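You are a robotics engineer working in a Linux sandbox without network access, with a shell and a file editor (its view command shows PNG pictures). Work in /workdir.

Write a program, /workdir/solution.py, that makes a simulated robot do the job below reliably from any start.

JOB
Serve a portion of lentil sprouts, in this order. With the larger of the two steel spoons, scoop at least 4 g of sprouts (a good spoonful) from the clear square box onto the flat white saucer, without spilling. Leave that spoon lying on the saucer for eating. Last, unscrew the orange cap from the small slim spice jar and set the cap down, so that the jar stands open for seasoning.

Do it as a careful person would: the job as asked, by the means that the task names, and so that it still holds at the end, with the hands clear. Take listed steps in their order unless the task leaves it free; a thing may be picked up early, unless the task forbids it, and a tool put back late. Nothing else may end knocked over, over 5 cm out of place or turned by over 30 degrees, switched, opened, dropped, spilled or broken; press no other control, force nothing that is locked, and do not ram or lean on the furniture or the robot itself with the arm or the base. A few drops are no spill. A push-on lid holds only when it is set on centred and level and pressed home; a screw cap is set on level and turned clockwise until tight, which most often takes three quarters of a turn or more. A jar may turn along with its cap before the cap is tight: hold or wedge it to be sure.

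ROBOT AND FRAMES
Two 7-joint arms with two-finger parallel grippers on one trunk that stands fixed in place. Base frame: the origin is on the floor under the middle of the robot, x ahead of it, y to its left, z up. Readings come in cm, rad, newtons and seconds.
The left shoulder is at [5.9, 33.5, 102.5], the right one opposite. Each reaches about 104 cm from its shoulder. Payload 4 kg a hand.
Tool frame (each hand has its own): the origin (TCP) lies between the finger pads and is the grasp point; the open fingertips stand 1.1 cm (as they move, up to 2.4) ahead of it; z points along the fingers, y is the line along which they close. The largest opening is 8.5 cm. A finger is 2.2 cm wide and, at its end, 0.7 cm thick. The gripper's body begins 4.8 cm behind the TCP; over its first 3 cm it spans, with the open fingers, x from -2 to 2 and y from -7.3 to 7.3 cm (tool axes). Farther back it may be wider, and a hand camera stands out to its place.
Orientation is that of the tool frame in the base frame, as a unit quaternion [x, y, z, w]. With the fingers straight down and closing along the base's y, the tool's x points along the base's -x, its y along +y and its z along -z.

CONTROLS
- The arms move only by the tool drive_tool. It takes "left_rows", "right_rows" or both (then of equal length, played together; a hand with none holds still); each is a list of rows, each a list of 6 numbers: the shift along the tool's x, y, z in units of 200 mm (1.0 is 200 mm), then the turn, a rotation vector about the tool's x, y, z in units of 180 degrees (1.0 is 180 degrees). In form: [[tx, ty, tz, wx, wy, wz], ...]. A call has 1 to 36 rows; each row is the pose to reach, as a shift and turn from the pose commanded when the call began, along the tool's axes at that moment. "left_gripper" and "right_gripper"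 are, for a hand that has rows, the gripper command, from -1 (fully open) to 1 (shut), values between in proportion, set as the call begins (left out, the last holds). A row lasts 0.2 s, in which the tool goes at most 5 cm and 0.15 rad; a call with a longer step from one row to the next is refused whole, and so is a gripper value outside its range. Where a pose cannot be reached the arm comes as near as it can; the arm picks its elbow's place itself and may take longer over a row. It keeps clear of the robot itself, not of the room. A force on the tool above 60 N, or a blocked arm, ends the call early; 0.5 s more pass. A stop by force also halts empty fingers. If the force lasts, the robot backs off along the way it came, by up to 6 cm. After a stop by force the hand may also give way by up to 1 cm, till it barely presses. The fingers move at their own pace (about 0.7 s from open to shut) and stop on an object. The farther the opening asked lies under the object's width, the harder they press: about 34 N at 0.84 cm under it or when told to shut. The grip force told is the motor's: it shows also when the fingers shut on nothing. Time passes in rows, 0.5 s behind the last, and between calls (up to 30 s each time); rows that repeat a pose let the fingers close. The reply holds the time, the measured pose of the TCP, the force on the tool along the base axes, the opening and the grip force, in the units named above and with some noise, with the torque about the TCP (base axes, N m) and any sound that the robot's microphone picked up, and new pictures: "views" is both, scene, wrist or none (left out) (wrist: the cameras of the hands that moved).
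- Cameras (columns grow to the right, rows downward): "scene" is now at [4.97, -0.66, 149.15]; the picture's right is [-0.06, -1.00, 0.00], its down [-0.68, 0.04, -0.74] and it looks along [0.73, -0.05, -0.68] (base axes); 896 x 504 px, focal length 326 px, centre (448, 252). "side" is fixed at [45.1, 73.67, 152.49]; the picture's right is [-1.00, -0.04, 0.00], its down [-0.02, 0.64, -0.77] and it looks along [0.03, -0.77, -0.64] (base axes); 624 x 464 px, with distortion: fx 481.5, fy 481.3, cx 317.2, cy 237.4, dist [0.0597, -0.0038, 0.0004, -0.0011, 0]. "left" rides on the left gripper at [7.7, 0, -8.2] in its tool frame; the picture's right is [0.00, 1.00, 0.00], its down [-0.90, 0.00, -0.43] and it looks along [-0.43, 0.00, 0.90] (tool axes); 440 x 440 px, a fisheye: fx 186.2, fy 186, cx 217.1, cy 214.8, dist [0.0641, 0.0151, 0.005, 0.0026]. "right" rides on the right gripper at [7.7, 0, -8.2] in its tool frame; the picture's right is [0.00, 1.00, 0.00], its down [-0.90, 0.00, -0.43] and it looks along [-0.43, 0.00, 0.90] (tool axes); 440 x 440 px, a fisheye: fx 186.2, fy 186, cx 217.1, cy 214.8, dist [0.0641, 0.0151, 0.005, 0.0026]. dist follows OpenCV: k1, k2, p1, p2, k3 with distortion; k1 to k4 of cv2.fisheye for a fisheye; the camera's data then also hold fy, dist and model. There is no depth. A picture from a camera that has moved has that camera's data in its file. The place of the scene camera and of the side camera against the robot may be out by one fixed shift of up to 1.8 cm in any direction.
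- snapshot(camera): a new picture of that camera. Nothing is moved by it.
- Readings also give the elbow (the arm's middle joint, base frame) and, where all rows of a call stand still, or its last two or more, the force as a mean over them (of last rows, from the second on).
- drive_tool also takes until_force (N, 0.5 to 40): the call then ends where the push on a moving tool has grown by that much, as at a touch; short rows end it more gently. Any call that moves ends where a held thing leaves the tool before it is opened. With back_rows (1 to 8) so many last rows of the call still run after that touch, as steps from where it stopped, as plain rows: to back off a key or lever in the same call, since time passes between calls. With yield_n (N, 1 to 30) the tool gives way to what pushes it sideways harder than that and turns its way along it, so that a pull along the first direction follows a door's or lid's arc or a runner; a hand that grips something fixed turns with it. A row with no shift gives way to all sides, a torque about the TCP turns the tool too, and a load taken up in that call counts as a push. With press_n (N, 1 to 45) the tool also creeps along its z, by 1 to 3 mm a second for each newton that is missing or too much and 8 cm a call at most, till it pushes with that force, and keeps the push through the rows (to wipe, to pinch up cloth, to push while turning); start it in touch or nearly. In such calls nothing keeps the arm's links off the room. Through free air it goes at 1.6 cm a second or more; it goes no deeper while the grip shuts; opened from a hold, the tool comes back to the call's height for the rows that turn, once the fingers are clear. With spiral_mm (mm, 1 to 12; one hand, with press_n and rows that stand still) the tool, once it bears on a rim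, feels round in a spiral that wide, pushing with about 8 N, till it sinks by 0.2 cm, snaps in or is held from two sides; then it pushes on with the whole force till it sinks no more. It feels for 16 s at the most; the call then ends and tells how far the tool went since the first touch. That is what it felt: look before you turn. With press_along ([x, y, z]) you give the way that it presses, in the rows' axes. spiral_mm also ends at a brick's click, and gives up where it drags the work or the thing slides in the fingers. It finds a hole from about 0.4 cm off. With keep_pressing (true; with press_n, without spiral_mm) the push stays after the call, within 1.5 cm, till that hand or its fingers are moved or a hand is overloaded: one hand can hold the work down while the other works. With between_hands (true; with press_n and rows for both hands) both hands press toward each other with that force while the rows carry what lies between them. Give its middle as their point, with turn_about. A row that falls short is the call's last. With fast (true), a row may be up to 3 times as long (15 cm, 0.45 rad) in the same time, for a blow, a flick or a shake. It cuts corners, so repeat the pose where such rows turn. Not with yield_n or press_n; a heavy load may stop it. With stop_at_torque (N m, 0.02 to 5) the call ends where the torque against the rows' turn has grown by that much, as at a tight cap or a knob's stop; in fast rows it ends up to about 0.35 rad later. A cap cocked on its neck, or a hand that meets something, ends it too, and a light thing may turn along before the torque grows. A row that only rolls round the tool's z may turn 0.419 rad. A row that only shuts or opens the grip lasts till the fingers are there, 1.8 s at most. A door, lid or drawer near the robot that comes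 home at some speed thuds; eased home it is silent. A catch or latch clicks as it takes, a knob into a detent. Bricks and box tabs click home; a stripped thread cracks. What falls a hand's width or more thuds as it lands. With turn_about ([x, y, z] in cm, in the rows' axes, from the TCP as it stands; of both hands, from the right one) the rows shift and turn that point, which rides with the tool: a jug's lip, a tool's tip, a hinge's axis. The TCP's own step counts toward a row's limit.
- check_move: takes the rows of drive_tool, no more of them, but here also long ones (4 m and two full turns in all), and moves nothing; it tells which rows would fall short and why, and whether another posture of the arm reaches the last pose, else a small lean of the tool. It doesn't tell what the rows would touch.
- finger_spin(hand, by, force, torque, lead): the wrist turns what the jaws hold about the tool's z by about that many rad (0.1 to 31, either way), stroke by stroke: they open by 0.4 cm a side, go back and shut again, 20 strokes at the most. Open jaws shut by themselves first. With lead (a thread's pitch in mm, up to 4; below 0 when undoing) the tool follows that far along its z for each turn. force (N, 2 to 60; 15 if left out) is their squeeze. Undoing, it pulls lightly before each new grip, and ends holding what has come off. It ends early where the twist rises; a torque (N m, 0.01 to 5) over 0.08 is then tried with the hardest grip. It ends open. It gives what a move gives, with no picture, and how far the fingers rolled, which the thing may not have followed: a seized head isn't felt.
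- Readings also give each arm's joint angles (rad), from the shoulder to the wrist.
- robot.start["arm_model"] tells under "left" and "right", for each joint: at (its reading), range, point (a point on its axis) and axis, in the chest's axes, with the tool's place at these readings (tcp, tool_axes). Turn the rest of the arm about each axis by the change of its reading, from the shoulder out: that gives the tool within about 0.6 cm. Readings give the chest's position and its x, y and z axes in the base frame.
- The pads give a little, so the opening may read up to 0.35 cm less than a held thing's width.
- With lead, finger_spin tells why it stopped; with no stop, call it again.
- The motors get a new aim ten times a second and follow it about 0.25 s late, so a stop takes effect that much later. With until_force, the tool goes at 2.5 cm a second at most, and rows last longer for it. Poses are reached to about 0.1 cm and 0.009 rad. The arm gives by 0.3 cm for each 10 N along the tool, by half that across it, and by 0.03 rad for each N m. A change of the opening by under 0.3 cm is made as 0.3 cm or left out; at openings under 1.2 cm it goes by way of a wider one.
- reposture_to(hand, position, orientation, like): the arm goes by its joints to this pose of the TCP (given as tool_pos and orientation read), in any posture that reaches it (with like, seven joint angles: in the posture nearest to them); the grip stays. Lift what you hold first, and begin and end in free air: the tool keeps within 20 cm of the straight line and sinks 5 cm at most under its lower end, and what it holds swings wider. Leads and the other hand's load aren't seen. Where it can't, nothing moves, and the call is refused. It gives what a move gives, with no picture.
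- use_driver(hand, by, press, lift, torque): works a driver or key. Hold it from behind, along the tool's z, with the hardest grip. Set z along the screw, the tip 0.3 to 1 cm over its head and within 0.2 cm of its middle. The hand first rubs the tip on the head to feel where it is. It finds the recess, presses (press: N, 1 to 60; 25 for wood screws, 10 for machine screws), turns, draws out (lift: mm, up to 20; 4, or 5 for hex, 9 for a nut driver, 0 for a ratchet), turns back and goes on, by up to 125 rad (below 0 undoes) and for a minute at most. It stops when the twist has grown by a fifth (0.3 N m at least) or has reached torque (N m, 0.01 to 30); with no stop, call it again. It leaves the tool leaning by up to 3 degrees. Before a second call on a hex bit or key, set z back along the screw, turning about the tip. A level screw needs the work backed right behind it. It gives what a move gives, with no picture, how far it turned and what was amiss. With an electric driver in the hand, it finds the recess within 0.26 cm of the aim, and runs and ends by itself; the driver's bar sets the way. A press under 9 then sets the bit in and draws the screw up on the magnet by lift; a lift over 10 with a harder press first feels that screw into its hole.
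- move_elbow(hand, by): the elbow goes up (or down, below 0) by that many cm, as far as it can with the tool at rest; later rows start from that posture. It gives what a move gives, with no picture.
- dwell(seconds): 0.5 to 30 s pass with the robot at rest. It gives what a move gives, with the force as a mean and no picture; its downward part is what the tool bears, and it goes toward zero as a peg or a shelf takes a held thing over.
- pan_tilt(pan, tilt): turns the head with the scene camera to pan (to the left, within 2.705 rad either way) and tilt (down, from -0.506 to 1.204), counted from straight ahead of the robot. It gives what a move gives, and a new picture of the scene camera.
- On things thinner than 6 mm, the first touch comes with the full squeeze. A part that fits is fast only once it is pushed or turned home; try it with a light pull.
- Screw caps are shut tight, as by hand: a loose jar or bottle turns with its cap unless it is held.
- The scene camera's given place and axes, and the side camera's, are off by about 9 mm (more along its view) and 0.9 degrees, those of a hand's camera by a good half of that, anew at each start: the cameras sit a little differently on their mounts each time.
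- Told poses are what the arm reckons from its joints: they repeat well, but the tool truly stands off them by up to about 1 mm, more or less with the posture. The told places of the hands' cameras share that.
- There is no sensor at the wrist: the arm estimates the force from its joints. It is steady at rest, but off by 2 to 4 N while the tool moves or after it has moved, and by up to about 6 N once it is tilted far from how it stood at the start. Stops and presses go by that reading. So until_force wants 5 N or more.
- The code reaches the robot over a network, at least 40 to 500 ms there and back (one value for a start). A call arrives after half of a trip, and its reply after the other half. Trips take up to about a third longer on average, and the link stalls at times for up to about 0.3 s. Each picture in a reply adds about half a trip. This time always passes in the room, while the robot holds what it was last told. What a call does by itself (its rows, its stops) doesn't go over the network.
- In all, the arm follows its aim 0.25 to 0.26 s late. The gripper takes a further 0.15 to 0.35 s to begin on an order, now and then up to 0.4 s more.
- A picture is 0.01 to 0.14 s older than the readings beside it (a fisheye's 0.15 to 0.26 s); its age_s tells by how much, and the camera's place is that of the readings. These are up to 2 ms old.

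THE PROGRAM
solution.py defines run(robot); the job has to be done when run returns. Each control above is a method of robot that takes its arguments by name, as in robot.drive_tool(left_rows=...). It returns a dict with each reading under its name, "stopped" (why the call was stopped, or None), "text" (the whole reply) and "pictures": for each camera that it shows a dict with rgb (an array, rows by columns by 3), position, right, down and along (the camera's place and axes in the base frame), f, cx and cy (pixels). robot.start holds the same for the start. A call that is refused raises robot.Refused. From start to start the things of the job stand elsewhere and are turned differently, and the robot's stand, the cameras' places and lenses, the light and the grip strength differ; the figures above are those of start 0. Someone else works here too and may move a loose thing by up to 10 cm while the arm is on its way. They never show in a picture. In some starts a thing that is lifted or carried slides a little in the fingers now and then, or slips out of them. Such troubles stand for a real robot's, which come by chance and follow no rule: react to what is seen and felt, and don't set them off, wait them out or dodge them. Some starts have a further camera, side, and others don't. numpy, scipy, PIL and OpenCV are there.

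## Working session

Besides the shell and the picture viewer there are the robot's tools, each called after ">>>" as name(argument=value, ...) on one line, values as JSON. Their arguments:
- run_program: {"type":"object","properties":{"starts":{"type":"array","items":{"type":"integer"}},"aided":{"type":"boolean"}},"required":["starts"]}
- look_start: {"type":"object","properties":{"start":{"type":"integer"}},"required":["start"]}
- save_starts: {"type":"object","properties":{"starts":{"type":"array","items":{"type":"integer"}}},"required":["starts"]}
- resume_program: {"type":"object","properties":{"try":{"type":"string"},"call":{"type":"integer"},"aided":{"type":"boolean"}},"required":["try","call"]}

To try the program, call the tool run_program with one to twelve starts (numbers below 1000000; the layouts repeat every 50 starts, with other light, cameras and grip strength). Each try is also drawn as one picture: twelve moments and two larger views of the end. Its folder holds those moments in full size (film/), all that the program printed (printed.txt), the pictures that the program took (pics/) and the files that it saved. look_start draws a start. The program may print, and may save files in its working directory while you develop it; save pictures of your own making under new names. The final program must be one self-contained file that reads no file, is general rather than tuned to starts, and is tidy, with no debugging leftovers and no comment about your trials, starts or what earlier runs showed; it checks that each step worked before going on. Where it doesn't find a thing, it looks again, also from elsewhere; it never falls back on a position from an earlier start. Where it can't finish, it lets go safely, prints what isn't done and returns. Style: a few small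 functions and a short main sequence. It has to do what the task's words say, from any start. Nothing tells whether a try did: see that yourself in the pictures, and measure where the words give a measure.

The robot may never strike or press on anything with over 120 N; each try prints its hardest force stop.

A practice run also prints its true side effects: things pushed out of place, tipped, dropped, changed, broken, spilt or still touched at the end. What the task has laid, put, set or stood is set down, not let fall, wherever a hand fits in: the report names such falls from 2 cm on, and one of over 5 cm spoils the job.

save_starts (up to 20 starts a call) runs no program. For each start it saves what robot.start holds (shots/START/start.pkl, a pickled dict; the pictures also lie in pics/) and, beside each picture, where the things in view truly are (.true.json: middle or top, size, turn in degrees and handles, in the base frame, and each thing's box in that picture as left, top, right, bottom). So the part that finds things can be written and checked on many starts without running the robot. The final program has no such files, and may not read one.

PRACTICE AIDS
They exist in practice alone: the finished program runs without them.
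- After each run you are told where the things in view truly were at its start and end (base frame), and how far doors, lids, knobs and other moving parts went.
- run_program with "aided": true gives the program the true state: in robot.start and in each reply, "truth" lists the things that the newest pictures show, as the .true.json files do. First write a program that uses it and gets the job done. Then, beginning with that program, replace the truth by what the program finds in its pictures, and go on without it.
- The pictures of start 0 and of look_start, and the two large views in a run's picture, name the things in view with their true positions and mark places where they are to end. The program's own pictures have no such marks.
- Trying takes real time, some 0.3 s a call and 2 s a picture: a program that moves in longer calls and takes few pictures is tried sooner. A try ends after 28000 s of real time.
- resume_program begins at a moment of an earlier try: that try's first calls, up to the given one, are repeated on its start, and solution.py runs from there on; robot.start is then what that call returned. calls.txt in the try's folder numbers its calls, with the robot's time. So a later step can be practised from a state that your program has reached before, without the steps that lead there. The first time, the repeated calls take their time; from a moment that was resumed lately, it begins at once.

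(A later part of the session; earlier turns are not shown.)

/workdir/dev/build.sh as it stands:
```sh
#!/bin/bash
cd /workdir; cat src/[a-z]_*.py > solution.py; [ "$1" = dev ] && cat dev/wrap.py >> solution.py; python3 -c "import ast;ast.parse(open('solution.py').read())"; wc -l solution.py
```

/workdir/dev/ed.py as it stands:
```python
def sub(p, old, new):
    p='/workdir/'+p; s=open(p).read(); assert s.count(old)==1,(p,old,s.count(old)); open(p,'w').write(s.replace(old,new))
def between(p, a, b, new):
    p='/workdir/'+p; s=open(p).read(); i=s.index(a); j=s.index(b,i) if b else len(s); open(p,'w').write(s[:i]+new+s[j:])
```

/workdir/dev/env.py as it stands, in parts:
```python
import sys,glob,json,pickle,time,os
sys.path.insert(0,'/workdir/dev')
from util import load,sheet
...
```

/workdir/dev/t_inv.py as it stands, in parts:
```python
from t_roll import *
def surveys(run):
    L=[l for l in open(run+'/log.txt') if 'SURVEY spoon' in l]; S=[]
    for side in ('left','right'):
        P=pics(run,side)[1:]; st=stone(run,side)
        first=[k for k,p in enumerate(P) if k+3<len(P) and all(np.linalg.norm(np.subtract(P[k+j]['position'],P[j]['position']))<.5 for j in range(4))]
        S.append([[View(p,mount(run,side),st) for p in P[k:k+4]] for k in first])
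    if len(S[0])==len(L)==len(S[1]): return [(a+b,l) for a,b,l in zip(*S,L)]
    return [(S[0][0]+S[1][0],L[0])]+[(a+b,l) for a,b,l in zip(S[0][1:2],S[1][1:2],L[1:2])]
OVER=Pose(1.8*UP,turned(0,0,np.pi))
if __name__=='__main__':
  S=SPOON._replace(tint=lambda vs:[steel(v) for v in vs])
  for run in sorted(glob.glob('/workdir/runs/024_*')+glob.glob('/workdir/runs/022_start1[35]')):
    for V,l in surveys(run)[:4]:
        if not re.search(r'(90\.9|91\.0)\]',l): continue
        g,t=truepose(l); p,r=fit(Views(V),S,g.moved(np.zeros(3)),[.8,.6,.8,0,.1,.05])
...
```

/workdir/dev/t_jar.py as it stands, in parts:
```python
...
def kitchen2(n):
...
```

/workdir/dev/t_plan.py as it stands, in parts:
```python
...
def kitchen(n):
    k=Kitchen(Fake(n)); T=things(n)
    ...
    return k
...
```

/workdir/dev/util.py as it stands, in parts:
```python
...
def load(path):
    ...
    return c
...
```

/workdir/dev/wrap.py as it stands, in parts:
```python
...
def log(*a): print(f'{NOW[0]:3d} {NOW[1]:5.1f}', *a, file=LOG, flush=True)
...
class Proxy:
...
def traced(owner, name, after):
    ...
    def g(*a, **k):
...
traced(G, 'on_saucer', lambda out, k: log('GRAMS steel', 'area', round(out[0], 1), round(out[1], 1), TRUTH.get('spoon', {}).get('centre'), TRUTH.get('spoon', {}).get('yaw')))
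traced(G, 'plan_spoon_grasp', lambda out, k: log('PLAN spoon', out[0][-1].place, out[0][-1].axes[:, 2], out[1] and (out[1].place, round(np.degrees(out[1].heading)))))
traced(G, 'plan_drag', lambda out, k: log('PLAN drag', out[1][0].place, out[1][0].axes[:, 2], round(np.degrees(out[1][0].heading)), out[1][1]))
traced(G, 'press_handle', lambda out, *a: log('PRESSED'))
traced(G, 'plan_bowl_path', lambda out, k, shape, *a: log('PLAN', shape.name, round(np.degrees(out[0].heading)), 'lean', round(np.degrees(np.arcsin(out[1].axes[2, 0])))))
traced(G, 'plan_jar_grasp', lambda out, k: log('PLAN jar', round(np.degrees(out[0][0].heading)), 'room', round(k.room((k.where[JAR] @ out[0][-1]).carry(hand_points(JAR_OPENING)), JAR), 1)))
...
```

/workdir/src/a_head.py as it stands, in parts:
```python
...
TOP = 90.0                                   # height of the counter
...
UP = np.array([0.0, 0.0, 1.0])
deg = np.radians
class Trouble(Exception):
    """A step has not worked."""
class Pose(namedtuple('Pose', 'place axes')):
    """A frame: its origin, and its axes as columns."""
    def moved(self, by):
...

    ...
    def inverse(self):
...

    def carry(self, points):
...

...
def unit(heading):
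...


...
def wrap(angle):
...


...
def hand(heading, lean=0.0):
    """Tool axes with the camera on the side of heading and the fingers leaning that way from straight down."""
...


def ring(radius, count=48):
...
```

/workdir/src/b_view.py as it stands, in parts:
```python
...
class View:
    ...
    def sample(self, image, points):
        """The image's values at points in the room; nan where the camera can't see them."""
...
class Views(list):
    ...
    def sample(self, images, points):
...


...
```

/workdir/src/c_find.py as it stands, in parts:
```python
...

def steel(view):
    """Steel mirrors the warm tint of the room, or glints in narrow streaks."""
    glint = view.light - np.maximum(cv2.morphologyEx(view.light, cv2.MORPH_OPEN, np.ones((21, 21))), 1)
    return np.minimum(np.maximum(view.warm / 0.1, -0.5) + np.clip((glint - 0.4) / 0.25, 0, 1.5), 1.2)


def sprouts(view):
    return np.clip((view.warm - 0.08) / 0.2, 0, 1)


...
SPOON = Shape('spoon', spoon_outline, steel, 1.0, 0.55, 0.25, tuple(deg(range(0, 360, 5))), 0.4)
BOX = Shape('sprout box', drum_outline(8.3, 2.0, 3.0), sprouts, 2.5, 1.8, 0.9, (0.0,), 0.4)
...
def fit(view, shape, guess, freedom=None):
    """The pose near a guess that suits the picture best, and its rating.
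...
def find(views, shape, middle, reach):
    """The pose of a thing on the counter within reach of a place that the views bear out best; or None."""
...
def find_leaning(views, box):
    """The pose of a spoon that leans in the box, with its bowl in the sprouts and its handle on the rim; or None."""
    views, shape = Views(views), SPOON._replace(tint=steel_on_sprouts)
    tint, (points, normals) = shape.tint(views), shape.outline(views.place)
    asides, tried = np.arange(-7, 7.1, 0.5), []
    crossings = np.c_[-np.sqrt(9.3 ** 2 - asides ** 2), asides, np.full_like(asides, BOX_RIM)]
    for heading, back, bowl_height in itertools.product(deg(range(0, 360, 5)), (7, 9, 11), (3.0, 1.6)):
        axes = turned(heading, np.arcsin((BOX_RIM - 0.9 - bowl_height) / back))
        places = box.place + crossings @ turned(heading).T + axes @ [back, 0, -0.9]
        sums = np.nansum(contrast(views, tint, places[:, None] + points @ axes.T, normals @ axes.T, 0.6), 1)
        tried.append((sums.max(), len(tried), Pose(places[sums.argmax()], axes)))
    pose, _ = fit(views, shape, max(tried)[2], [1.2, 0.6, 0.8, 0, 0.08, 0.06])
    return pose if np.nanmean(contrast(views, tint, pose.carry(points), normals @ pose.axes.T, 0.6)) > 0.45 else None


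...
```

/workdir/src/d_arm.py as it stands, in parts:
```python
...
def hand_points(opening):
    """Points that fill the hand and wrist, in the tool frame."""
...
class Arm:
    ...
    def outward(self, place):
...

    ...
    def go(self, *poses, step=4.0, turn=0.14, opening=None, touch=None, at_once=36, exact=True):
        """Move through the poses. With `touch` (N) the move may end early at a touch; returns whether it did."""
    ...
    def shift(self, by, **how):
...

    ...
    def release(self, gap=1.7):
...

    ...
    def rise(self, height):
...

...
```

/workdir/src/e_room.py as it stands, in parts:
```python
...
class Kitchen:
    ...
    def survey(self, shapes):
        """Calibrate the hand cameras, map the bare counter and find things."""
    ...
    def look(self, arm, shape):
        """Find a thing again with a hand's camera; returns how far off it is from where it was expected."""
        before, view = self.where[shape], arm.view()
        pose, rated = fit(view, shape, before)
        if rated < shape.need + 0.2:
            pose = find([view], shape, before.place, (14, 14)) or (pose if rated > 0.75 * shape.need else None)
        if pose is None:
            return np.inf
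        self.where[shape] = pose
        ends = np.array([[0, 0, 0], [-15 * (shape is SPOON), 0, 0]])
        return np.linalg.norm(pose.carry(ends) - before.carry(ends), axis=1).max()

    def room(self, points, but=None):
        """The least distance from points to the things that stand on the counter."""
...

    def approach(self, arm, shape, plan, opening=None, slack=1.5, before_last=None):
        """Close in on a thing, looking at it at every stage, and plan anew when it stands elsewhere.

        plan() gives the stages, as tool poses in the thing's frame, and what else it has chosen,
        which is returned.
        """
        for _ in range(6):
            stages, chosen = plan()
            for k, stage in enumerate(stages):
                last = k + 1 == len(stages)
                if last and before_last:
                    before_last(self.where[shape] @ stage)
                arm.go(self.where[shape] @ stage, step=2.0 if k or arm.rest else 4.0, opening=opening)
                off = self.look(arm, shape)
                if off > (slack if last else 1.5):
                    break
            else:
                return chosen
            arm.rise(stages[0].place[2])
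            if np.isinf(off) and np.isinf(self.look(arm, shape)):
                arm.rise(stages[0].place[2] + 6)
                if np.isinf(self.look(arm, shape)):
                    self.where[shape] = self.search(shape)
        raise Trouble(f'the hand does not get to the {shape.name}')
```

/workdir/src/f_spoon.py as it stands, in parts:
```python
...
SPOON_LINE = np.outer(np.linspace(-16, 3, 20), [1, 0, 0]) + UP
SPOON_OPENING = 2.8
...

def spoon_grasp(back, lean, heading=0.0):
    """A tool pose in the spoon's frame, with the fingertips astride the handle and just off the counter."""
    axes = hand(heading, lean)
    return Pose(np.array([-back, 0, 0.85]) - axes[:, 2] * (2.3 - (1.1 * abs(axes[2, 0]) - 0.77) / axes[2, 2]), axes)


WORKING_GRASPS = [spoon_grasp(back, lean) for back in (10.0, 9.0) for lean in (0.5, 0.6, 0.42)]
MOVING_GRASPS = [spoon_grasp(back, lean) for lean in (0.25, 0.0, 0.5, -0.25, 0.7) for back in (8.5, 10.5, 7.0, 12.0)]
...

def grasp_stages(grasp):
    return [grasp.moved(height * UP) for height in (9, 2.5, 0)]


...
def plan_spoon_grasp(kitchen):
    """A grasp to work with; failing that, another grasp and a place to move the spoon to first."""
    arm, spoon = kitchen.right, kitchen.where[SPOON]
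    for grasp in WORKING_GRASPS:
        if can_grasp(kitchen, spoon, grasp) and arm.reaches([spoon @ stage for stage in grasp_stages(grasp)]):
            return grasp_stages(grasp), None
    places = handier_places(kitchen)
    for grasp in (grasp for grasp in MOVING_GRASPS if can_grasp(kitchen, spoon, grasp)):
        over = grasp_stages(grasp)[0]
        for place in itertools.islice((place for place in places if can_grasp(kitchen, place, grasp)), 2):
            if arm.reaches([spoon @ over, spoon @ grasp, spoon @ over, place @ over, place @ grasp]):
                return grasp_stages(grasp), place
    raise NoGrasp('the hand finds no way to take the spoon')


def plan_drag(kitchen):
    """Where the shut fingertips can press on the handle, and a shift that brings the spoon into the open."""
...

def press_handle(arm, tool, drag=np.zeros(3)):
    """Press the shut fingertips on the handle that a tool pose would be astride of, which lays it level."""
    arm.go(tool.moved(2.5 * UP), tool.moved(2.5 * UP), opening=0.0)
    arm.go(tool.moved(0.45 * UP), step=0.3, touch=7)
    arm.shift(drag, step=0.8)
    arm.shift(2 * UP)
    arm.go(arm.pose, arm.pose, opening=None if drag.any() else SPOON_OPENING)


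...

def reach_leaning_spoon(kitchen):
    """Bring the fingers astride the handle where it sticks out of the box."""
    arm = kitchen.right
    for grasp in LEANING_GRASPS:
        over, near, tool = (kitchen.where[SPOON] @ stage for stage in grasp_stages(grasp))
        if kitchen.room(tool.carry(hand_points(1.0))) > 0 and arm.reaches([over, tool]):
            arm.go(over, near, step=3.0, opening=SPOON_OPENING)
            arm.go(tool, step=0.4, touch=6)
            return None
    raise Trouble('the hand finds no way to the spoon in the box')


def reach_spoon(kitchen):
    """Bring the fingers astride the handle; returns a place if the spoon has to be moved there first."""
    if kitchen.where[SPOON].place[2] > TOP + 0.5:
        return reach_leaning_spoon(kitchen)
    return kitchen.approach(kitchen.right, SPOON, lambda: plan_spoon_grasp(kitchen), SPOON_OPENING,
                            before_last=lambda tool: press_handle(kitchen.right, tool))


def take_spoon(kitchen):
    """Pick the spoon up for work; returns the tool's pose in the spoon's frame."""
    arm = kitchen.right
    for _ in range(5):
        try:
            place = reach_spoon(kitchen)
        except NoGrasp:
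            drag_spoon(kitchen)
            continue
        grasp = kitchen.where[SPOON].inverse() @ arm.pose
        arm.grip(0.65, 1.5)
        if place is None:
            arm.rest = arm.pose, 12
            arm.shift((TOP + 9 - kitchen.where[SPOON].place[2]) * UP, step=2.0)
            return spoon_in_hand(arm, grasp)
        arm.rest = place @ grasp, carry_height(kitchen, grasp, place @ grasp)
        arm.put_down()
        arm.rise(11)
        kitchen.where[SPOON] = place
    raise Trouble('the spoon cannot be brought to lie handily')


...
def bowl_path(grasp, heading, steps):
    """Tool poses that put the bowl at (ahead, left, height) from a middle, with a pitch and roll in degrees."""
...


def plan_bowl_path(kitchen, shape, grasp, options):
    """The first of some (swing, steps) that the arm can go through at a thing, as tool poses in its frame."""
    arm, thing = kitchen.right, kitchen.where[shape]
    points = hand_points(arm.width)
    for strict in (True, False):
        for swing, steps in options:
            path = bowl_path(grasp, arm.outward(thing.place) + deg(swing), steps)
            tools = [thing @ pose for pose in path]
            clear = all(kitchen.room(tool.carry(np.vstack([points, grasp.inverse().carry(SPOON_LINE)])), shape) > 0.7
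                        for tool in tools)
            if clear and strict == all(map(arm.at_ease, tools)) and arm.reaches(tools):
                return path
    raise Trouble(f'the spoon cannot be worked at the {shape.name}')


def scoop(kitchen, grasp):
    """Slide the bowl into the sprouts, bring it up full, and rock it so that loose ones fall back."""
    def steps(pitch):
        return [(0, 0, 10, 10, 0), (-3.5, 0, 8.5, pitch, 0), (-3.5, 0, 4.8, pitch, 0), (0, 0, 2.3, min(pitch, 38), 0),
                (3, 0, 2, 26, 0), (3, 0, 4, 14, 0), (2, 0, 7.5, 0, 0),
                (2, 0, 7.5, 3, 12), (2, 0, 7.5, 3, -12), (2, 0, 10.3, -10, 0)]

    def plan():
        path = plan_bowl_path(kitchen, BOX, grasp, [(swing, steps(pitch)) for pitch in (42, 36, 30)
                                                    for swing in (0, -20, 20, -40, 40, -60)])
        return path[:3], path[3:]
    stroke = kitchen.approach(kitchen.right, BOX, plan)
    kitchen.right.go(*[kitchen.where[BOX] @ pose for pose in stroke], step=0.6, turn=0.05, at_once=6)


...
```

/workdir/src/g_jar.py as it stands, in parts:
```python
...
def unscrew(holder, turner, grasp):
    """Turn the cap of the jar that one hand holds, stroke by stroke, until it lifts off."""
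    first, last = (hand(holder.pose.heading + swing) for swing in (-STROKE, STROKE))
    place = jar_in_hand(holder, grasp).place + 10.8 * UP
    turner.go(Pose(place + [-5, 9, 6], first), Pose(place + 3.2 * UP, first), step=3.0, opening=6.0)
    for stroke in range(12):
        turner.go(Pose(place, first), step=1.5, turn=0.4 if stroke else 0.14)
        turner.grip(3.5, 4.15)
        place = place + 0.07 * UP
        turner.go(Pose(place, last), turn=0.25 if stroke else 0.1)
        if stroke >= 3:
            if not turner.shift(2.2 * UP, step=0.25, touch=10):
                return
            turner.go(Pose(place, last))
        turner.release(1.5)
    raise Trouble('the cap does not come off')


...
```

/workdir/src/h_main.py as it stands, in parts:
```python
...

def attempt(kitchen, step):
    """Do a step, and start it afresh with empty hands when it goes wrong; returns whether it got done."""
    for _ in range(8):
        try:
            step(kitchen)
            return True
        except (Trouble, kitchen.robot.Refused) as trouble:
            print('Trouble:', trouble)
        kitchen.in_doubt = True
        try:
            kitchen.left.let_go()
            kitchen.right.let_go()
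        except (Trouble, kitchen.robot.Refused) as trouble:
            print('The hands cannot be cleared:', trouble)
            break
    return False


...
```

View /tmp/a.png

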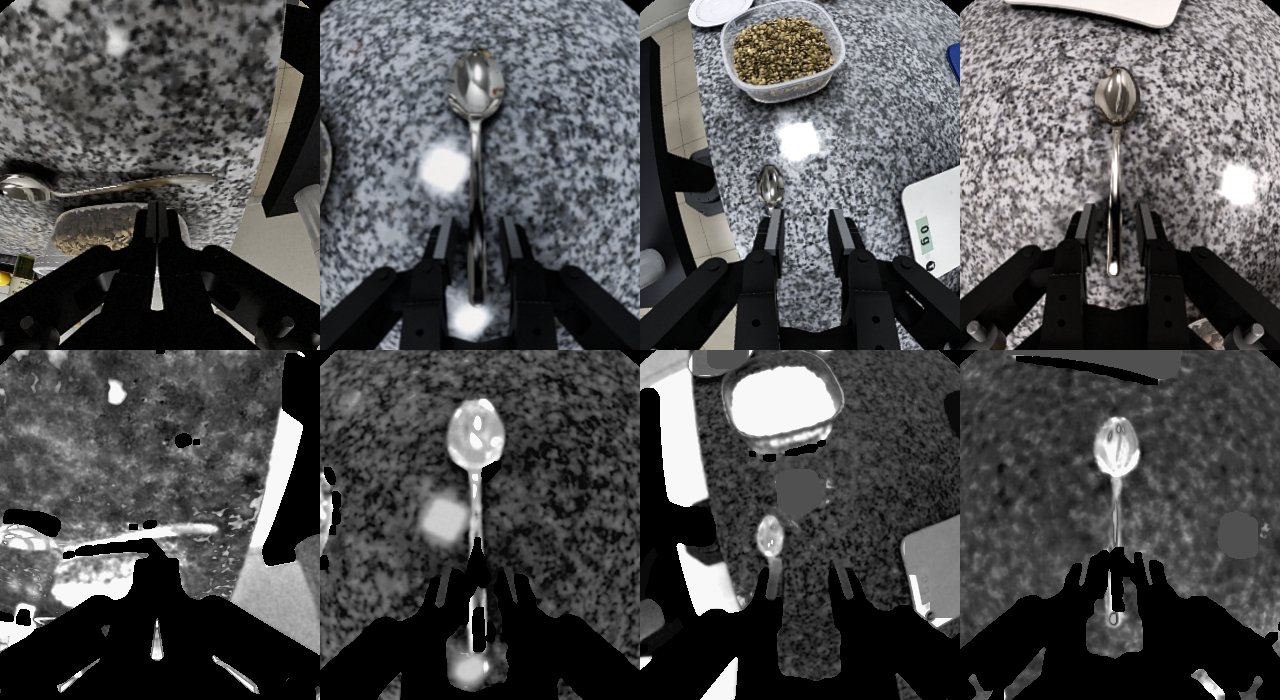

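```bash
cd /workdir && python3 - <<'E'
import sys; sys.path.insert(0,'/workdir/dev')
from ed import *
between('src/c_find.py','def steel(view)','def sprouts','''def steel(view):
    """Steel mirrors the warm tint of the room, or glints in narrow streaks; a broad glare is none of it."""
    broad = cv2.morphologyEx(view.light, cv2.MORPH_OPEN, cv2.getStructuringElement(cv2.MORPH_ELLIPSE, (17, 17)))
    glint = np.clip((view.light - np.maximum(broad, 1) - 0.4) / 0.25, 0, 1.5)
    return np.minimum(np.maximum(view.warm / 0.1, -0.5) + glint, 1.2) * (cv2.dilate(broad, np.ones((9, 9))) < 1.45)


''')
sub('src/c_find.py',"(7, 9, 11), (3.0, 1.6)","(5.5, 7, 9, 11), (3.2, 1.6)")
sub('src/e_room.py','''            pose = find([view], shape, before.place, (14, 14)) or (pose if rated > 0.75 * shape.need else None)
        if pose is None:
            return np.inf
''','''            other = find([view], shape, before.place, (14, 14))
            if other and (rated < 0.75 * shape.need or fit(view, shape, other)[1] > rated + 0.15):
                pose = other
            elif rated < 0.75 * shape.need:
                return np.inf
''')
sub('src/e_room.py',", slack=1.5, before_last=None):",", slack=1.5):")
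sub('src/e_room.py','''                last = k + 1 == len(stages)
                if last and before_last:
                    before_last(self.where[shape] @ stage)
''','')
sub('src/e_room.py',"if off > (slack if last else 1.5):","if off > (1.5 if k + 1 < len(stages) else slack):")
between('src/f_spoon.py','WORKING_GRASPS =','def grasp_stages','''def spoon_press(back, lean, heading):
    """A tool pose in the spoon's frame with the fingertips' lowest part under the middle of the handle."""
    axes = hand(heading, lean)
    return Pose([-back, 0, 0.1] - axes @ [-1.1 * np.sign(lean), 0, 2.3], axes)


WORKING_GRASPS = [spoon_grasp(back, lean) for back in (10.0, 9.0) for lean in (0.5, 0.6, 0.42)]
MOVING_GRASPS = [spoon_grasp(back, lean) for lean in (0.25, 0.0, 0.5, -0.25, 0.7) for back in (8.5, 10.5, 7.0, 12.0)]
LEANING_GRASPS = [spoon_grasp(back, lean) for back in (10.0, 11.0, 12.0, 13.0) for lean in (0.5, 0.35, 0.2)]
PRESSES = [spoon_press(back, lean, heading) for back in (8.5, 11.0, 6.5) for lean in (0.0, -0.25, -0.5, 0.25)
           for heading in deg(range(0, 360, 30))]


''')
sub('src/f_spoon.py',"def spoon_grasp(back, lean, heading=0.0):","def spoon_grasp(back, lean):")
sub('src/f_spoon.py',"    axes = hand(heading, lean)\n    return Pose(np.array([-back, 0, 0.85])","    axes = hand(0.0, lean)\n    return Pose(np.array([-back, 0, 0.85])")
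sub('src/f_spoon.py',"return grasp_stages(grasp), None","return grasp_stages(grasp)[:2], (grasp, None)")
sub('src/f_spoon.py',"return grasp_stages(grasp), place","return grasp_stages(grasp)[:2], (grasp, place)")
between('src/f_spoon.py','def press_handle','def reach_leaning_spoon','''def press_handle(arm, tool):
    """Press the shut fingertips lightly on the handle, which lays it level."""
    arm.go(tool.moved(2.5 * UP), tool.moved(2.5 * UP), opening=0.0)
    arm.go(tool.moved(0.45 * UP), step=0.3, touch=7)


def drag_spoon(kitchen):
    arm = kitchen.right
    press, away = kitchen.approach(arm, SPOON, lambda: plan_drag(kitchen), 0.0)
    press_handle(arm, kitchen.where[SPOON] @ press)
    arm.shift(away, step=0.8)
    arm.rise(11)
    kitchen.where[SPOON] = kitchen.where[SPOON].moved(away)


''')
between('src/f_spoon.py','def reach_spoon','def take_spoon','''def reach_spoon(kitchen):
    """Bring the fingers astride the handle; returns a place if the spoon has to be moved there first."""
    arm = kitchen.right
    if kitchen.where[SPOON].place[2] > TOP + 0.5:
        return reach_leaning_spoon(kitchen)
    grasp, place = kitchen.approach(arm, SPOON, lambda: plan_spoon_grasp(kitchen), SPOON_OPENING)
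    tool = kitchen.where[SPOON] @ grasp
    press_handle(arm, tool)
    arm.go(tool.moved(2 * UP))
    arm.go(arm.pose, arm.pose, opening=SPOON_OPENING)
    arm.go(tool, step=0.7)
    return place


''')
sub('src/f_spoon.py','''            clear = all(kitchen.room(tool.carry(np.vstack([points, grasp.inverse().carry(SPOON_LINE)])), shape) > 0.7
                        for tool in tools)
''','''            swept = np.vstack([tool.carry(points) for tool in tools])
            clear = kitchen.room(swept, shape) > 0.7 and swept[:, 2].min() > TOP
''')
sub('src/f_spoon.py',"    points = hand_points(arm.width)\n","    points = np.vstack([hand_points(arm.width), grasp.inverse().carry(SPOON_LINE)])\n")
sub('src/f_spoon.py','''

POUR = ''','''

def bowl_is_full(arm, grasp):
    view, spoon = arm.view(), arm.pose @ grasp.inverse()
    inside = np.vstack([ring(size, 16) * [1.5, 1, 0] for size in (0.4, 0.8, 1.2)]) + 1.4 * UP
    return np.nanmean(view.sample(view.warm, spoon.carry(inside)) > 0.27) > 0.4


def turn_over(kitchen, grasp):
    """Stand the spoon in the sprouts the other way up, and let it sink back onto the rim."""
    def steps(pitch, roll):
        return [(0, 0, 8, 42, 0), (0, 0, 15, 42, 0), (0, 0, 15, pitch, roll), (0, 0, 2.6, pitch, roll)]
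    arm = kitchen.right
    path = plan_bowl_path(kitchen, BOX, grasp, [(swing, steps(pitch, roll)) for pitch in (68, 76)
                                                for roll in (-160, 160, -145, 145) for swing in range(-20, 90, 15)])
    arm.go(*[kitchen.where[BOX] @ pose for pose in path[:3]], step=2.0, turn=0.1)
    arm.go(kitchen.where[BOX] @ path[3], step=0.8, touch=8)
    arm.release(3.0)
    arm.shift(-12 * unit(Pose(*arm.pose).heading) * 0 - 12 * arm.pose.axes[:, 2], step=0.7, exact=False)


POUR = ''')
sub('src/f_spoon.py',"arm.shift(-12 * unit(Pose(*arm.pose).heading) * 0 - 12 * arm.pose.axes[:, 2], step=0.7, exact=False)","arm.shift(-12 * arm.pose.axes[:, 2], step=0.7, exact=False)")
sub('src/f_spoon.py','''        scoop(kitchen, grasp)
''','''        scoop(kitchen, grasp)
        if not bowl_is_full(kitchen.right, grasp):
            turn_over(kitchen, grasp)
            raise Trouble('the spoon has lain upside down')
''')
sub('src/h_main.py','range(8)','range(12)')
sub('dev/wrap.py',"out[0][-1].place, out[0][-1].axes[:, 2], out[1] and (out[1].place, round(np.degrees(out[1].heading)))","out[1][0].place, out[1][0].axes[:, 2], out[1][1] and (out[1][1].place, round(np.degrees(out[1][1].heading)))")
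sub('dev/wrap.py',"traced(G, 'plan_bowl_path'","traced(G, 'bowl_is_full', lambda out, *a: log('FULL', out, TRUTH.get('spoon', {}).get('tilt')))\ntraced(G, 'plan_bowl_path'")
E
cat > dev/t_flip.py <<'E'
from t_jar import *
for n in range(0,40,2):
    k=kitchen2(n); g=WORKING_GRASPS[0]; arm=k.right; arm.width=1.0; box=k.where[BOX]; pts=np.vstack([hand_points(1.),g.inverse().carry(SPOON_LINE)]); o=[]
    for pitch in (62,68,76):
      for roll in (-160,160,-145,145):
        sw=[]
        for swing in range(-65,120,15):
            T=[box@p for p in bowl_path(g,arm.outward(box.place)+deg(swing),[(0,0,8,42,0),(0,0,15,42,0),(0,0,15,pitch,roll),(0,0,2.6,pitch,roll)])]
            S=np.vstack([t.carry(pts) for t in T]); H=T[-1].carry(hand_points(4.))
            if all(map(arm.at_ease,T[2:])) and k.room(S,BOX)>.7 and S[:,2].min()>TOP and k.room(H)>0: sw.append(swing)
        if sw: o.append(f'{pitch}/{roll}:{sw[0]}..{sw[-1]}')
    print(n,box.place[:2].round(),' '.join(o))
E
cd dev; python3 t_flip.py | cut -c1-170; python3 - <<'E'
import sys; sys.path.insert(0,'/workdir/dev')
from t_inv import *
for n in (82,63,79,81,85):
    run=f'/workdir/runs/024_start{n}'; V,l=surveys(run)[1]; box=Pose(*pickle.load(open(run+'/survey.pkl','rb'))['where']['sprout box']); p=find_leaning(V,box); print(n,p and p.carry(np.array([-6.5,0,.9])),l[22:60])
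E
```

```text
0 [56.  3.] 
2 [49. -6.] 
4 [51. -7.] 
6 [50.  4.] 
8 [43.  3.] 
10 [50. -7.] 
12 [48.  3.] 
14 [51.  2.] 
16 [43. 11.] 
18 [56. -2.] 
20 [52. -9.] 
22 [56. -5.] 
24 [45. -0.] 
26 [56. -3.] 
28 [48.  3.] 
30 [49.  5.] 
32 [56. -0.] 
34 [49.  6.] 
36 [46.  2.] 
38 [51. -2.] 
82 [50.25 -9.31 96.62]  true [50.4, -9.2, 96.6] y54.0 t22 err
63 [39.11  1.84 95.99]  true [39.0, 1.9, 95.9] y47.0 t21 err 
79 [41.75 -3.77 96.01]  true [42.0, -3.6, 95.9] y26.0 t18 err
81 [41.24 -6.13 95.88]  true [41.4, -6.0, 95.8] y33.0 t20 err
85 [38.89 -5.76 96.15]  true [39.0, -5.5, 96.2] y43.0 t19 err
```

```bash
cd /workdir; wc -l src/*; cat src/a_head.py src/b_view.py src/c_find.py
```

```text
   77 src/a_head.py
  110 src/b_view.py
  177 src/c_find.py
  186 src/d_arm.py
  116 src/e_room.py
  280 src/f_spoon.py
  157 src/g_jar.py
   26 src/h_main.py
 1129 total
"""Serve lentil sprouts on the saucer, leave the spoon there and open the spice jar.

Lengths are in cm, angles in rad, places in the robot's base frame.
"""
import itertools
from collections import namedtuple

import cv2
import numpy as np
from scipy.ndimage import distance_transform_edt, map_coordinates
from scipy.optimize import least_squares
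from scipy.spatial import KDTree
from scipy.spatial.transform import Rotation

TOP = 90.0                                   # height of the counter
WORK_MIDDLE, WORK_REACH = (60, 0), (32, 58)  # the part of it that is searched
CELL = 0.2                                   # and the size of a cell in its maps
BOX_RIM = 6.7                                # height of the sprout box
UP = np.array([0.0, 0.0, 1.0])
deg = np.radians


class Trouble(Exception):
    """A step has not worked."""


class Pose(namedtuple('Pose', 'place axes')):
    """A frame: its origin, and its axes as columns."""

    def moved(self, by):
        return Pose(self.place + by, self.axes)

    def __matmul__(self, inner):
        return Pose(self.place + self.axes @ inner.place, self.axes @ inner.axes)

    def inverse(self):
        return Pose(-self.axes.T @ self.place, self.axes.T)

    def carry(self, points):
        return self.place + points @ self.axes.T

    @property
    def heading(self):
        return np.arctan2(self.axes[1, 0], self.axes[0, 0])


def unit(heading):
    return np.array([np.cos(heading), np.sin(heading), 0.0])


def at(place, height):
    """The point that lies `height` over the counter at `place`."""
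    return np.array([place[0], place[1], TOP + height])


def apart(a, b):
    return np.hypot(a[0] - b[0], a[1] - b[1])


def wrap(angle):
    return (angle + np.pi) % (2 * np.pi) - np.pi


def turned(heading, pitch=0.0, roll=0.0):
    """Axes of a thing that points along heading, nose down by pitch, right side down by roll."""
    return Rotation.from_euler('ZYX', [heading, pitch, roll]).as_matrix()


def hand(heading, lean=0.0):
    """Tool axes with the camera on the side of heading and the fingers leaning that way from straight down."""
    return turned(heading, -lean, np.pi)


def ring(radius, count=48):
    return radius * np.array([unit(a) for a in np.arange(count) * 2 * np.pi / count])


# ---------------------------------------------------------------- pictures

class View:
    """A picture with its camera.

    `mount` is a correction (shift, turn) in the camera's own axes, `stone` the counter's colour in that camera.
    """

    def __init__(self, picture, mount=np.zeros(6), stone=None):
        self.picture = picture
        self.place, self.axes = camera_pose(picture, mount)
        self.rgb = np.asarray(picture['rgb'], np.float32)
        smooth = cv2.GaussianBlur(self.rgb, (0, 0), 3)
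        self.clear = np.ones(self.rgb.shape[:2], np.float32)
        if stone is None:
            stone = np.nanmedian(self.sample(smooth, grid((64, 0), (22, 45), 1.0, 0.0)), axis=(0, 1))
        self.stone = stone
        lit = ((smooth / stone).max(2) > 0.3).astype(np.uint8)
        self.clear = cv2.erode(lit, np.ones((5, 5))).astype(np.float32)      # not the black fingers or the lens's rim
        colour = cv2.GaussianBlur(self.rgb, (0, 0), 0.8) / stone
        red, green, blue = np.log(colour + 0.08).transpose(2, 0, 1)
        self.light = colour.mean(2)                  # 1 is the counter's brightness
        self.pale = colour.min(2)
        self.warm = (red + green) / 2 - blue         # 0 is the counter's tint
        self.red = red - green

    def project(self, points):
        lens = self.picture
        x, y, z = np.moveaxis((points - self.place) @ self.axes.T, -1, 0)
        if lens.get('model') == 'fisheye':
            across = np.hypot(x, y) + 1e-9
            angle = np.arctan2(across, z)
            scale = angle * np.polyval([*lens['dist'][::-1], 1], angle ** 2) / across
        else:
            scale = 1 / np.maximum(z, 1e-3)
        return lens['f'] * x * scale + lens['cx'], lens.get('fy', lens['f']) * y * scale + lens['cy']

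    def sample(self, image, points):
        """The image's values at points in the room; nan where the camera can't see them."""
        if image.ndim == 3:
            return np.stack([self.sample(image[..., k], points) for k in range(3)], -1)
        u, v = self.project(points)
        seen = map_coordinates(self.clear, [v, u], order=0) > 0
        return np.where(seen, map_coordinates(image, [v, u], order=1), np.nan)


class Views(list):
    """Several views taken as one, in which a point has the mean of the values that they give it."""

    @property
    def place(self):
        return self[0].place

    def sample(self, images, points):
        values = np.ma.masked_invalid([view.sample(image, points) for view, image in zip(self, images)])
        return values.mean(0).filled(np.nan)


def camera_pose(picture, mount):
    axes = np.array([picture['right'], picture['down'], picture['along']], float)
    return picture['position'] + mount[:3] @ axes, Rotation.from_rotvec(mount[3:]).as_matrix() @ axes


def grid(middle, reach, step, height):
    """A level grid of points, indexed by x and then y."""
    x, y = (middle[k] + step * np.arange(-int(reach[k] / step), int(reach[k] / step) + 1) for k in (0, 1))
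    return np.stack(np.broadcast_arrays(x[:, None], y[None, :], TOP + height), -1)


def stone_matches(one, other, middle, step=0.125, half=14, search=20):
    """Pairs of places where two views put the same patch of the counter's pattern."""
    points = grid(middle, (24, 24), step, 0.0)
    a, b = (view.sample(view.light, points).astype(np.float32) for view in (one, other))
    wide = half + search
    for i, j in itertools.product(range(wide, len(a) - wide, 2 * half), repeat=2):
        patch = a[i - half:i + half + 1, j - half:j + half + 1]
        area = b[i - wide:i + wide + 1, j - wide:j + wide + 1]
        if np.isnan(patch).any() or np.isnan(area).mean() > 0.2 or patch.std() < 0.06:
            continue
        fit = cv2.matchTemplate(np.nan_to_num(area, nan=1.0), patch, cv2.TM_CCOEFF_NORMED)
        m, n = np.unravel_index(fit.argmax(), fit.shape)
        if fit[m, n] > 0.6 and 0 < min(m, n) and max(m, n) < 2 * search:
            peak = [0.5 * (lo - hi) / (lo - 2 * mid + hi) for lo, mid, hi in (fit[m - 1:m + 2, n], fit[m, n - 1:n + 2])]
            yield points[i, j], points[i, j] + step * np.array([m - search + peak[0], n - search + peak[1], 0])


def calibrate(pictures, middle):
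    """How a hand camera truly sits: the mount with which its pictures of the counter agree."""
    def on_counter(picture, rays, mount):
        place, axes = camera_pose(picture, mount)
        rays = rays @ axes
        return (place + rays * (TOP - place[2]) / rays[:, 2:])[:, :2]

    mount = np.zeros(6)
    for _ in range(2):
        pairs = []
        for one, other in itertools.combinations([View(picture, mount) for picture in pictures], 2):
            found = np.reshape(list(stone_matches(one, other, middle)), (-1, 2, 3))
            pairs.append([(view.picture, (found[:, k] - view.place) @ view.axes.T)
                          for k, view in enumerate((one, other))])

        def misfit(guess):
            gaps = [(on_counter(*a, guess) - on_counter(*b, guess)).ravel() for a, b in pairs]
            return np.concatenate(gaps + [guess * [0.1, 0.1, 0.1, 6, 6, 6]])
        result = least_squares(misfit, mount, loss='soft_l1', f_scale=0.2, x_scale=[1, 1, 1, 0.02, 0.02, 0.02])
        result = least_squares(misfit, result.x, loss='cauchy', f_scale=0.05, x_scale=[1, 1, 1, 0.02, 0.02, 0.02])
        mount = result.x
    return mount, int((np.abs(result.fun) < 0.1).sum() // 2)


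# ---------------------------------------------------------------- finding things

def spoon_outline(eye):
    """Edge points and outward normals of the large spoon; its origin lies under the middle of the bowl."""
    around = ring(1.0, 28)[np.r_[11:-1:-1, 27:16:-1]]
    along = np.linspace(-15.2, -4.0, 12)
    half = np.interp(along, [-16, -11.5, -6.5], [0.6, 0.55, 0.35])
    height = np.interp(along, [-16, -9.2, -4.5], [0.3, 0.9, 1.6])
    left, outward = np.c_[along, half, height], around * [1.95, 2.95, 0]
    end, bowl = [[-15.95, 0, 0.3]], around * [2.95, 1.95, 0] + 1.3 * UP
    outward /= np.linalg.norm(outward, axis=1, keepdims=True)
    return (np.vstack([end, left, bowl, left[::-1] * [1, -1, 1], end]),
            np.vstack([[-1, 0, 0], [[0, 1, 0]] * 12, outward, [[0, -1, 0]] * 12, [-1, 0, 0]]))


def drum_outline(radius, low, high):
    """The outline of an upright cylinder as an eye sees it."""
    def outline(eye):
        normals = ring(1.0)
        return radius * normals + np.where(normals @ eye > radius, low, high)[:, None] * UP, normals
    return outline


def steel(view):
    """Steel mirrors the warm tint of the room, or glints in narrow streaks; a broad glare is none of it."""
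    broad = cv2.morphologyEx(view.light, cv2.MORPH_OPEN, cv2.getStructuringElement(cv2.MORPH_ELLIPSE, (17, 17)))
    glint = np.clip((view.light - np.maximum(broad, 1) - 0.4) / 0.25, 0, 1.5)
    return np.minimum(np.maximum(view.warm / 0.1, -0.5) + glint, 1.2) * (cv2.dilate(broad, np.ones((9, 9))) < 1.45)


def sprouts(view):
    return np.clip((view.warm - 0.08) / 0.2, 0, 1)


def steel_on_sprouts(views):
    return [steel(view) - 1.7 * np.clip((view.warm - 0.2) / 0.1, 0, 1) for view in views]


def china(view):
    return np.clip((view.pale - 1) / 0.4, 0, 1)


def orange(view):
    """Strong on the cap's top and on the spice, strongest on the cap's ribbed side."""
    hue = np.minimum(view.red, view.warm - view.red / 2)
    return np.clip((hue - 0.05) / 0.25, 0, 1) + np.clip((hue - 0.5) / 0.6, 0, 0.5)


# How a thing looks: its outline, the tint in which it stands out, the height of its outline, how far
# to each side of the edge the tint is compared at first and at last, its headings, the least rating.
Shape = namedtuple('Shape', 'name outline tint height gap fine_gap headings need')
SPOON = Shape('spoon', spoon_outline, steel, 1.0, 0.55, 0.25, tuple(deg(range(0, 360, 5))), 0.4)
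BOX = Shape('sprout box', drum_outline(8.3, 2.0, 3.0), sprouts, 2.5, 1.8, 0.9, (0.0,), 0.4)
SAUCER = Shape('saucer', drum_outline(7.5, 1.8, 1.8), china, 1.8, 1.0, 0.3, (0.0,), 0.4)
JAR = Shape('spice jar', drum_outline(1.95, 8.5, 10.3), orange, 9.4, 0.7, 0.15, (0.0,), 0.35)


def contrast(view, tint, points, normals, gap):
    """By how much the tint is stronger just inside each edge point than just outside it."""
    return view.sample(tint, points - gap * normals) - view.sample(tint, points + gap * normals)


def rating(contrasts):
    """How well an outline is borne out, judged by its weaker stretches."""
    if np.isnan(contrasts).mean() > 0.45:
        return 0.0
    stretches = [np.nanmean(part) for part in np.array_split(contrasts, 8) if not np.isnan(part).all()]
    return float(np.mean(sorted(stretches)[:5]))


def fit(view, shape, guess, freedom=None):
    """The pose near a guess that suits the picture best, and its rating.

    `freedom` bounds the search: three shifts and three turns in the thing's own axes.
    """
    if freedom is None:
        freedom = [1.2 * shape.gap, 1.2 * shape.gap, 0, 0, 0, 0.1 * (len(shape.headings) > 1)]
    tint, pose = shape.tint(view), guess
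    points, normals = shape.outline(guess.inverse().carry(view.place))
    pivot = points.mean(0)
    steps = np.array(list(itertools.product(*[np.linspace(-s, s, 5) if s else [0] for s in freedom])))
    for k in range(6):
        shifts, turns = steps[:, :3] / 2 ** k, Rotation.from_rotvec(steps[:, 3:] / 2 ** k).as_matrix()
        places, axes = pose.carry(shifts + pivot - turns @ pivot), pose.axes @ turns
        turning = axes.transpose(0, 2, 1)
        gap = max(shape.gap / 1.5 ** k, shape.fine_gap)
        best = np.nansum(contrast(view, tint, places[:, None] + points @ turning, normals @ turning, gap), 1).argmax()
        pose = Pose(places[best], axes[best])
    gap = (shape.gap + shape.fine_gap) / 2
    return pose, rating(contrast(view, tint, pose.carry(points), normals @ pose.axes.T, gap))


def likely_poses(view, shape, middle, reach, count=6):
    """Poses at which every quarter of the shape's outline roughly matches a top view of the picture."""
    step = shape.gap / 2
    points, normals = shape.outline(np.zeros(3))
    size = int(np.linalg.norm(points[:, :2], axis=1).max() / step) + 5
    places = grid(middle, np.add(reach, size * step), step, shape.height)
    top_view = cv2.GaussianBlur(np.nan_to_num(view.sample(shape.tint(view), places)), (0, 0), 0.7)
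    matches = []
    for heading in shape.headings:
        quarters = []
        for part in np.array_split(np.arange(len(points)), 4):
            kernel = np.zeros((2 * size + 1, 2 * size + 1), np.float32)
            for sign in (1, -1):
                cells = np.rint((points - sign * shape.gap * normals)[part] @ turned(heading).T / step).astype(int)
                np.add.at(kernel, (cells[:, 0] + size, cells[:, 1] + size), sign / len(part))
            quarters.append(cv2.filter2D(top_view, -1, kernel)[size:-size, size:-size])
        matches.append(np.sort(quarters, 0)[:3].mean(0))
    best, which, places = np.max(matches, 0), np.argmax(matches, 0), places[size:-size, size:-size]
    for _ in range(count):
        cell = np.unravel_index(best.argmax(), best.shape)
        yield Pose(at(places[cell], 0), turned(shape.headings[which[cell]]))
        best[np.linalg.norm(places - places[cell], axis=2) < 2.0] = -np.inf


def find(views, shape, middle, reach):
    """The pose of a thing on the counter within reach of a place that the views bear out best; or None."""
    by_view = [[fit(view, shape, guess) for guess in likely_poses(view, shape, middle, reach)] for view in views]

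    def support(found):
        near = [[rated for pose, rated in fits if apart(pose.place, found[0].place) < 2] for fits in by_view]
        return found[1] ** 3 + sum(max(ratings, default=0) ** 3 for ratings in near)
    sound = [found for fits in by_view for found in fits if found[1] >= shape.need]
    return max(sound, key=support)[0] if sound else None


def find_leaning(views, box):
    """The pose of a spoon that leans in the box, with its bowl in the sprouts and its handle on the rim; or None."""
    views, shape = Views(views), SPOON._replace(tint=steel_on_sprouts)
    tint, (points, normals) = shape.tint(views), shape.outline(views.place)
    asides, tried = np.arange(-7, 7.1, 0.5), []
    crossings = np.c_[-np.sqrt(9.3 ** 2 - asides ** 2), asides, np.full_like(asides, BOX_RIM)]
    for heading, back, bowl_height in itertools.product(deg(range(0, 360, 5)), (5.5, 7, 9, 11), (3.2, 1.6)):
        axes = turned(heading, np.arcsin((BOX_RIM - 0.9 - bowl_height) / back))
        places = box.place + crossings @ turned(heading).T + axes @ [back, 0, -0.9]
        sums = np.nansum(contrast(views, tint, places[:, None] + points @ axes.T, normals @ axes.T, 0.6), 1)
        tried.append((sums.max(), len(tried), Pose(places[sums.argmax()], axes)))
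    pose, _ = fit(views, shape, max(tried)[2], [1.2, 0.6, 0.8, 0, 0.08, 0.06])
    return pose if np.nanmean(contrast(views, tint, pose.carry(points), normals @ pose.axes.T, 0.6)) > 0.45 else None


def bare_counter(views):
    """A map of where the counter is bare, which is where the views agree on its pattern."""
    points = grid(WORK_MIDDLE, WORK_REACH, CELL, 0.0)
    tops = [view.sample(view.light, points).astype(np.float32) for view in views]
    tops = [top - cv2.GaussianBlur(np.nan_to_num(top, nan=1.0), (0, 0), 4) for top in tops]
    agreeing = seeing = 0
    for a, b in itertools.combinations(tops, 2):
        first, second = (cv2.GaussianBlur(top * top, (0, 0), 3) for top in (a, b))
        both = np.max([cv2.GaussianBlur(a * np.roll(b, slip, (0, 1)), (0, 0), 3)
                       for slip in itertools.product((-1, 0, 1), repeat=2)], axis=0)
        agreeing += both > 0.6 * np.sqrt(first * second) + 0.0005
        seeing += np.isfinite(both)
    return cv2.medianBlur((agreeing >= np.clip(seeing, 1, 3)).astype(np.uint8), 7) > 0


def patches(views, tint, height, size):
    """A map of the patches, no smaller than a size, in which most views show a tint at a height."""
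    points, cells = grid(WORK_MIDDLE, WORK_REACH, CELL, height), int(size / CELL)
    votes = sum(np.nan_to_num(np.sign(view.sample(tint(view), points) - 0.5)) for view in views)
    smooth = cv2.medianBlur((votes > 0).astype(np.uint8), cells // 2 | 1)
    return cv2.morphologyEx(smooth, cv2.MORPH_OPEN, np.ones((cells | 1, cells | 1))) > 0


def around(places, radius):
    """A map of what lies within a radius of some places."""
    points = grid(WORK_MIDDLE, WORK_REACH, CELL, 0.0)
    return np.any([np.linalg.norm((points - place)[..., :2], axis=2) < radius for place in places], axis=0)


def distance_to(marked):
    """A function that tells how far places are from what is marked in a map."""
    distance, corner = distance_transform_edt(~marked) * CELL, np.subtract(WORK_MIDDLE, WORK_REACH)
    return lambda places: map_coordinates(distance, ((places[:, :2] - corner) / CELL).T, order=0, mode='nearest')
```

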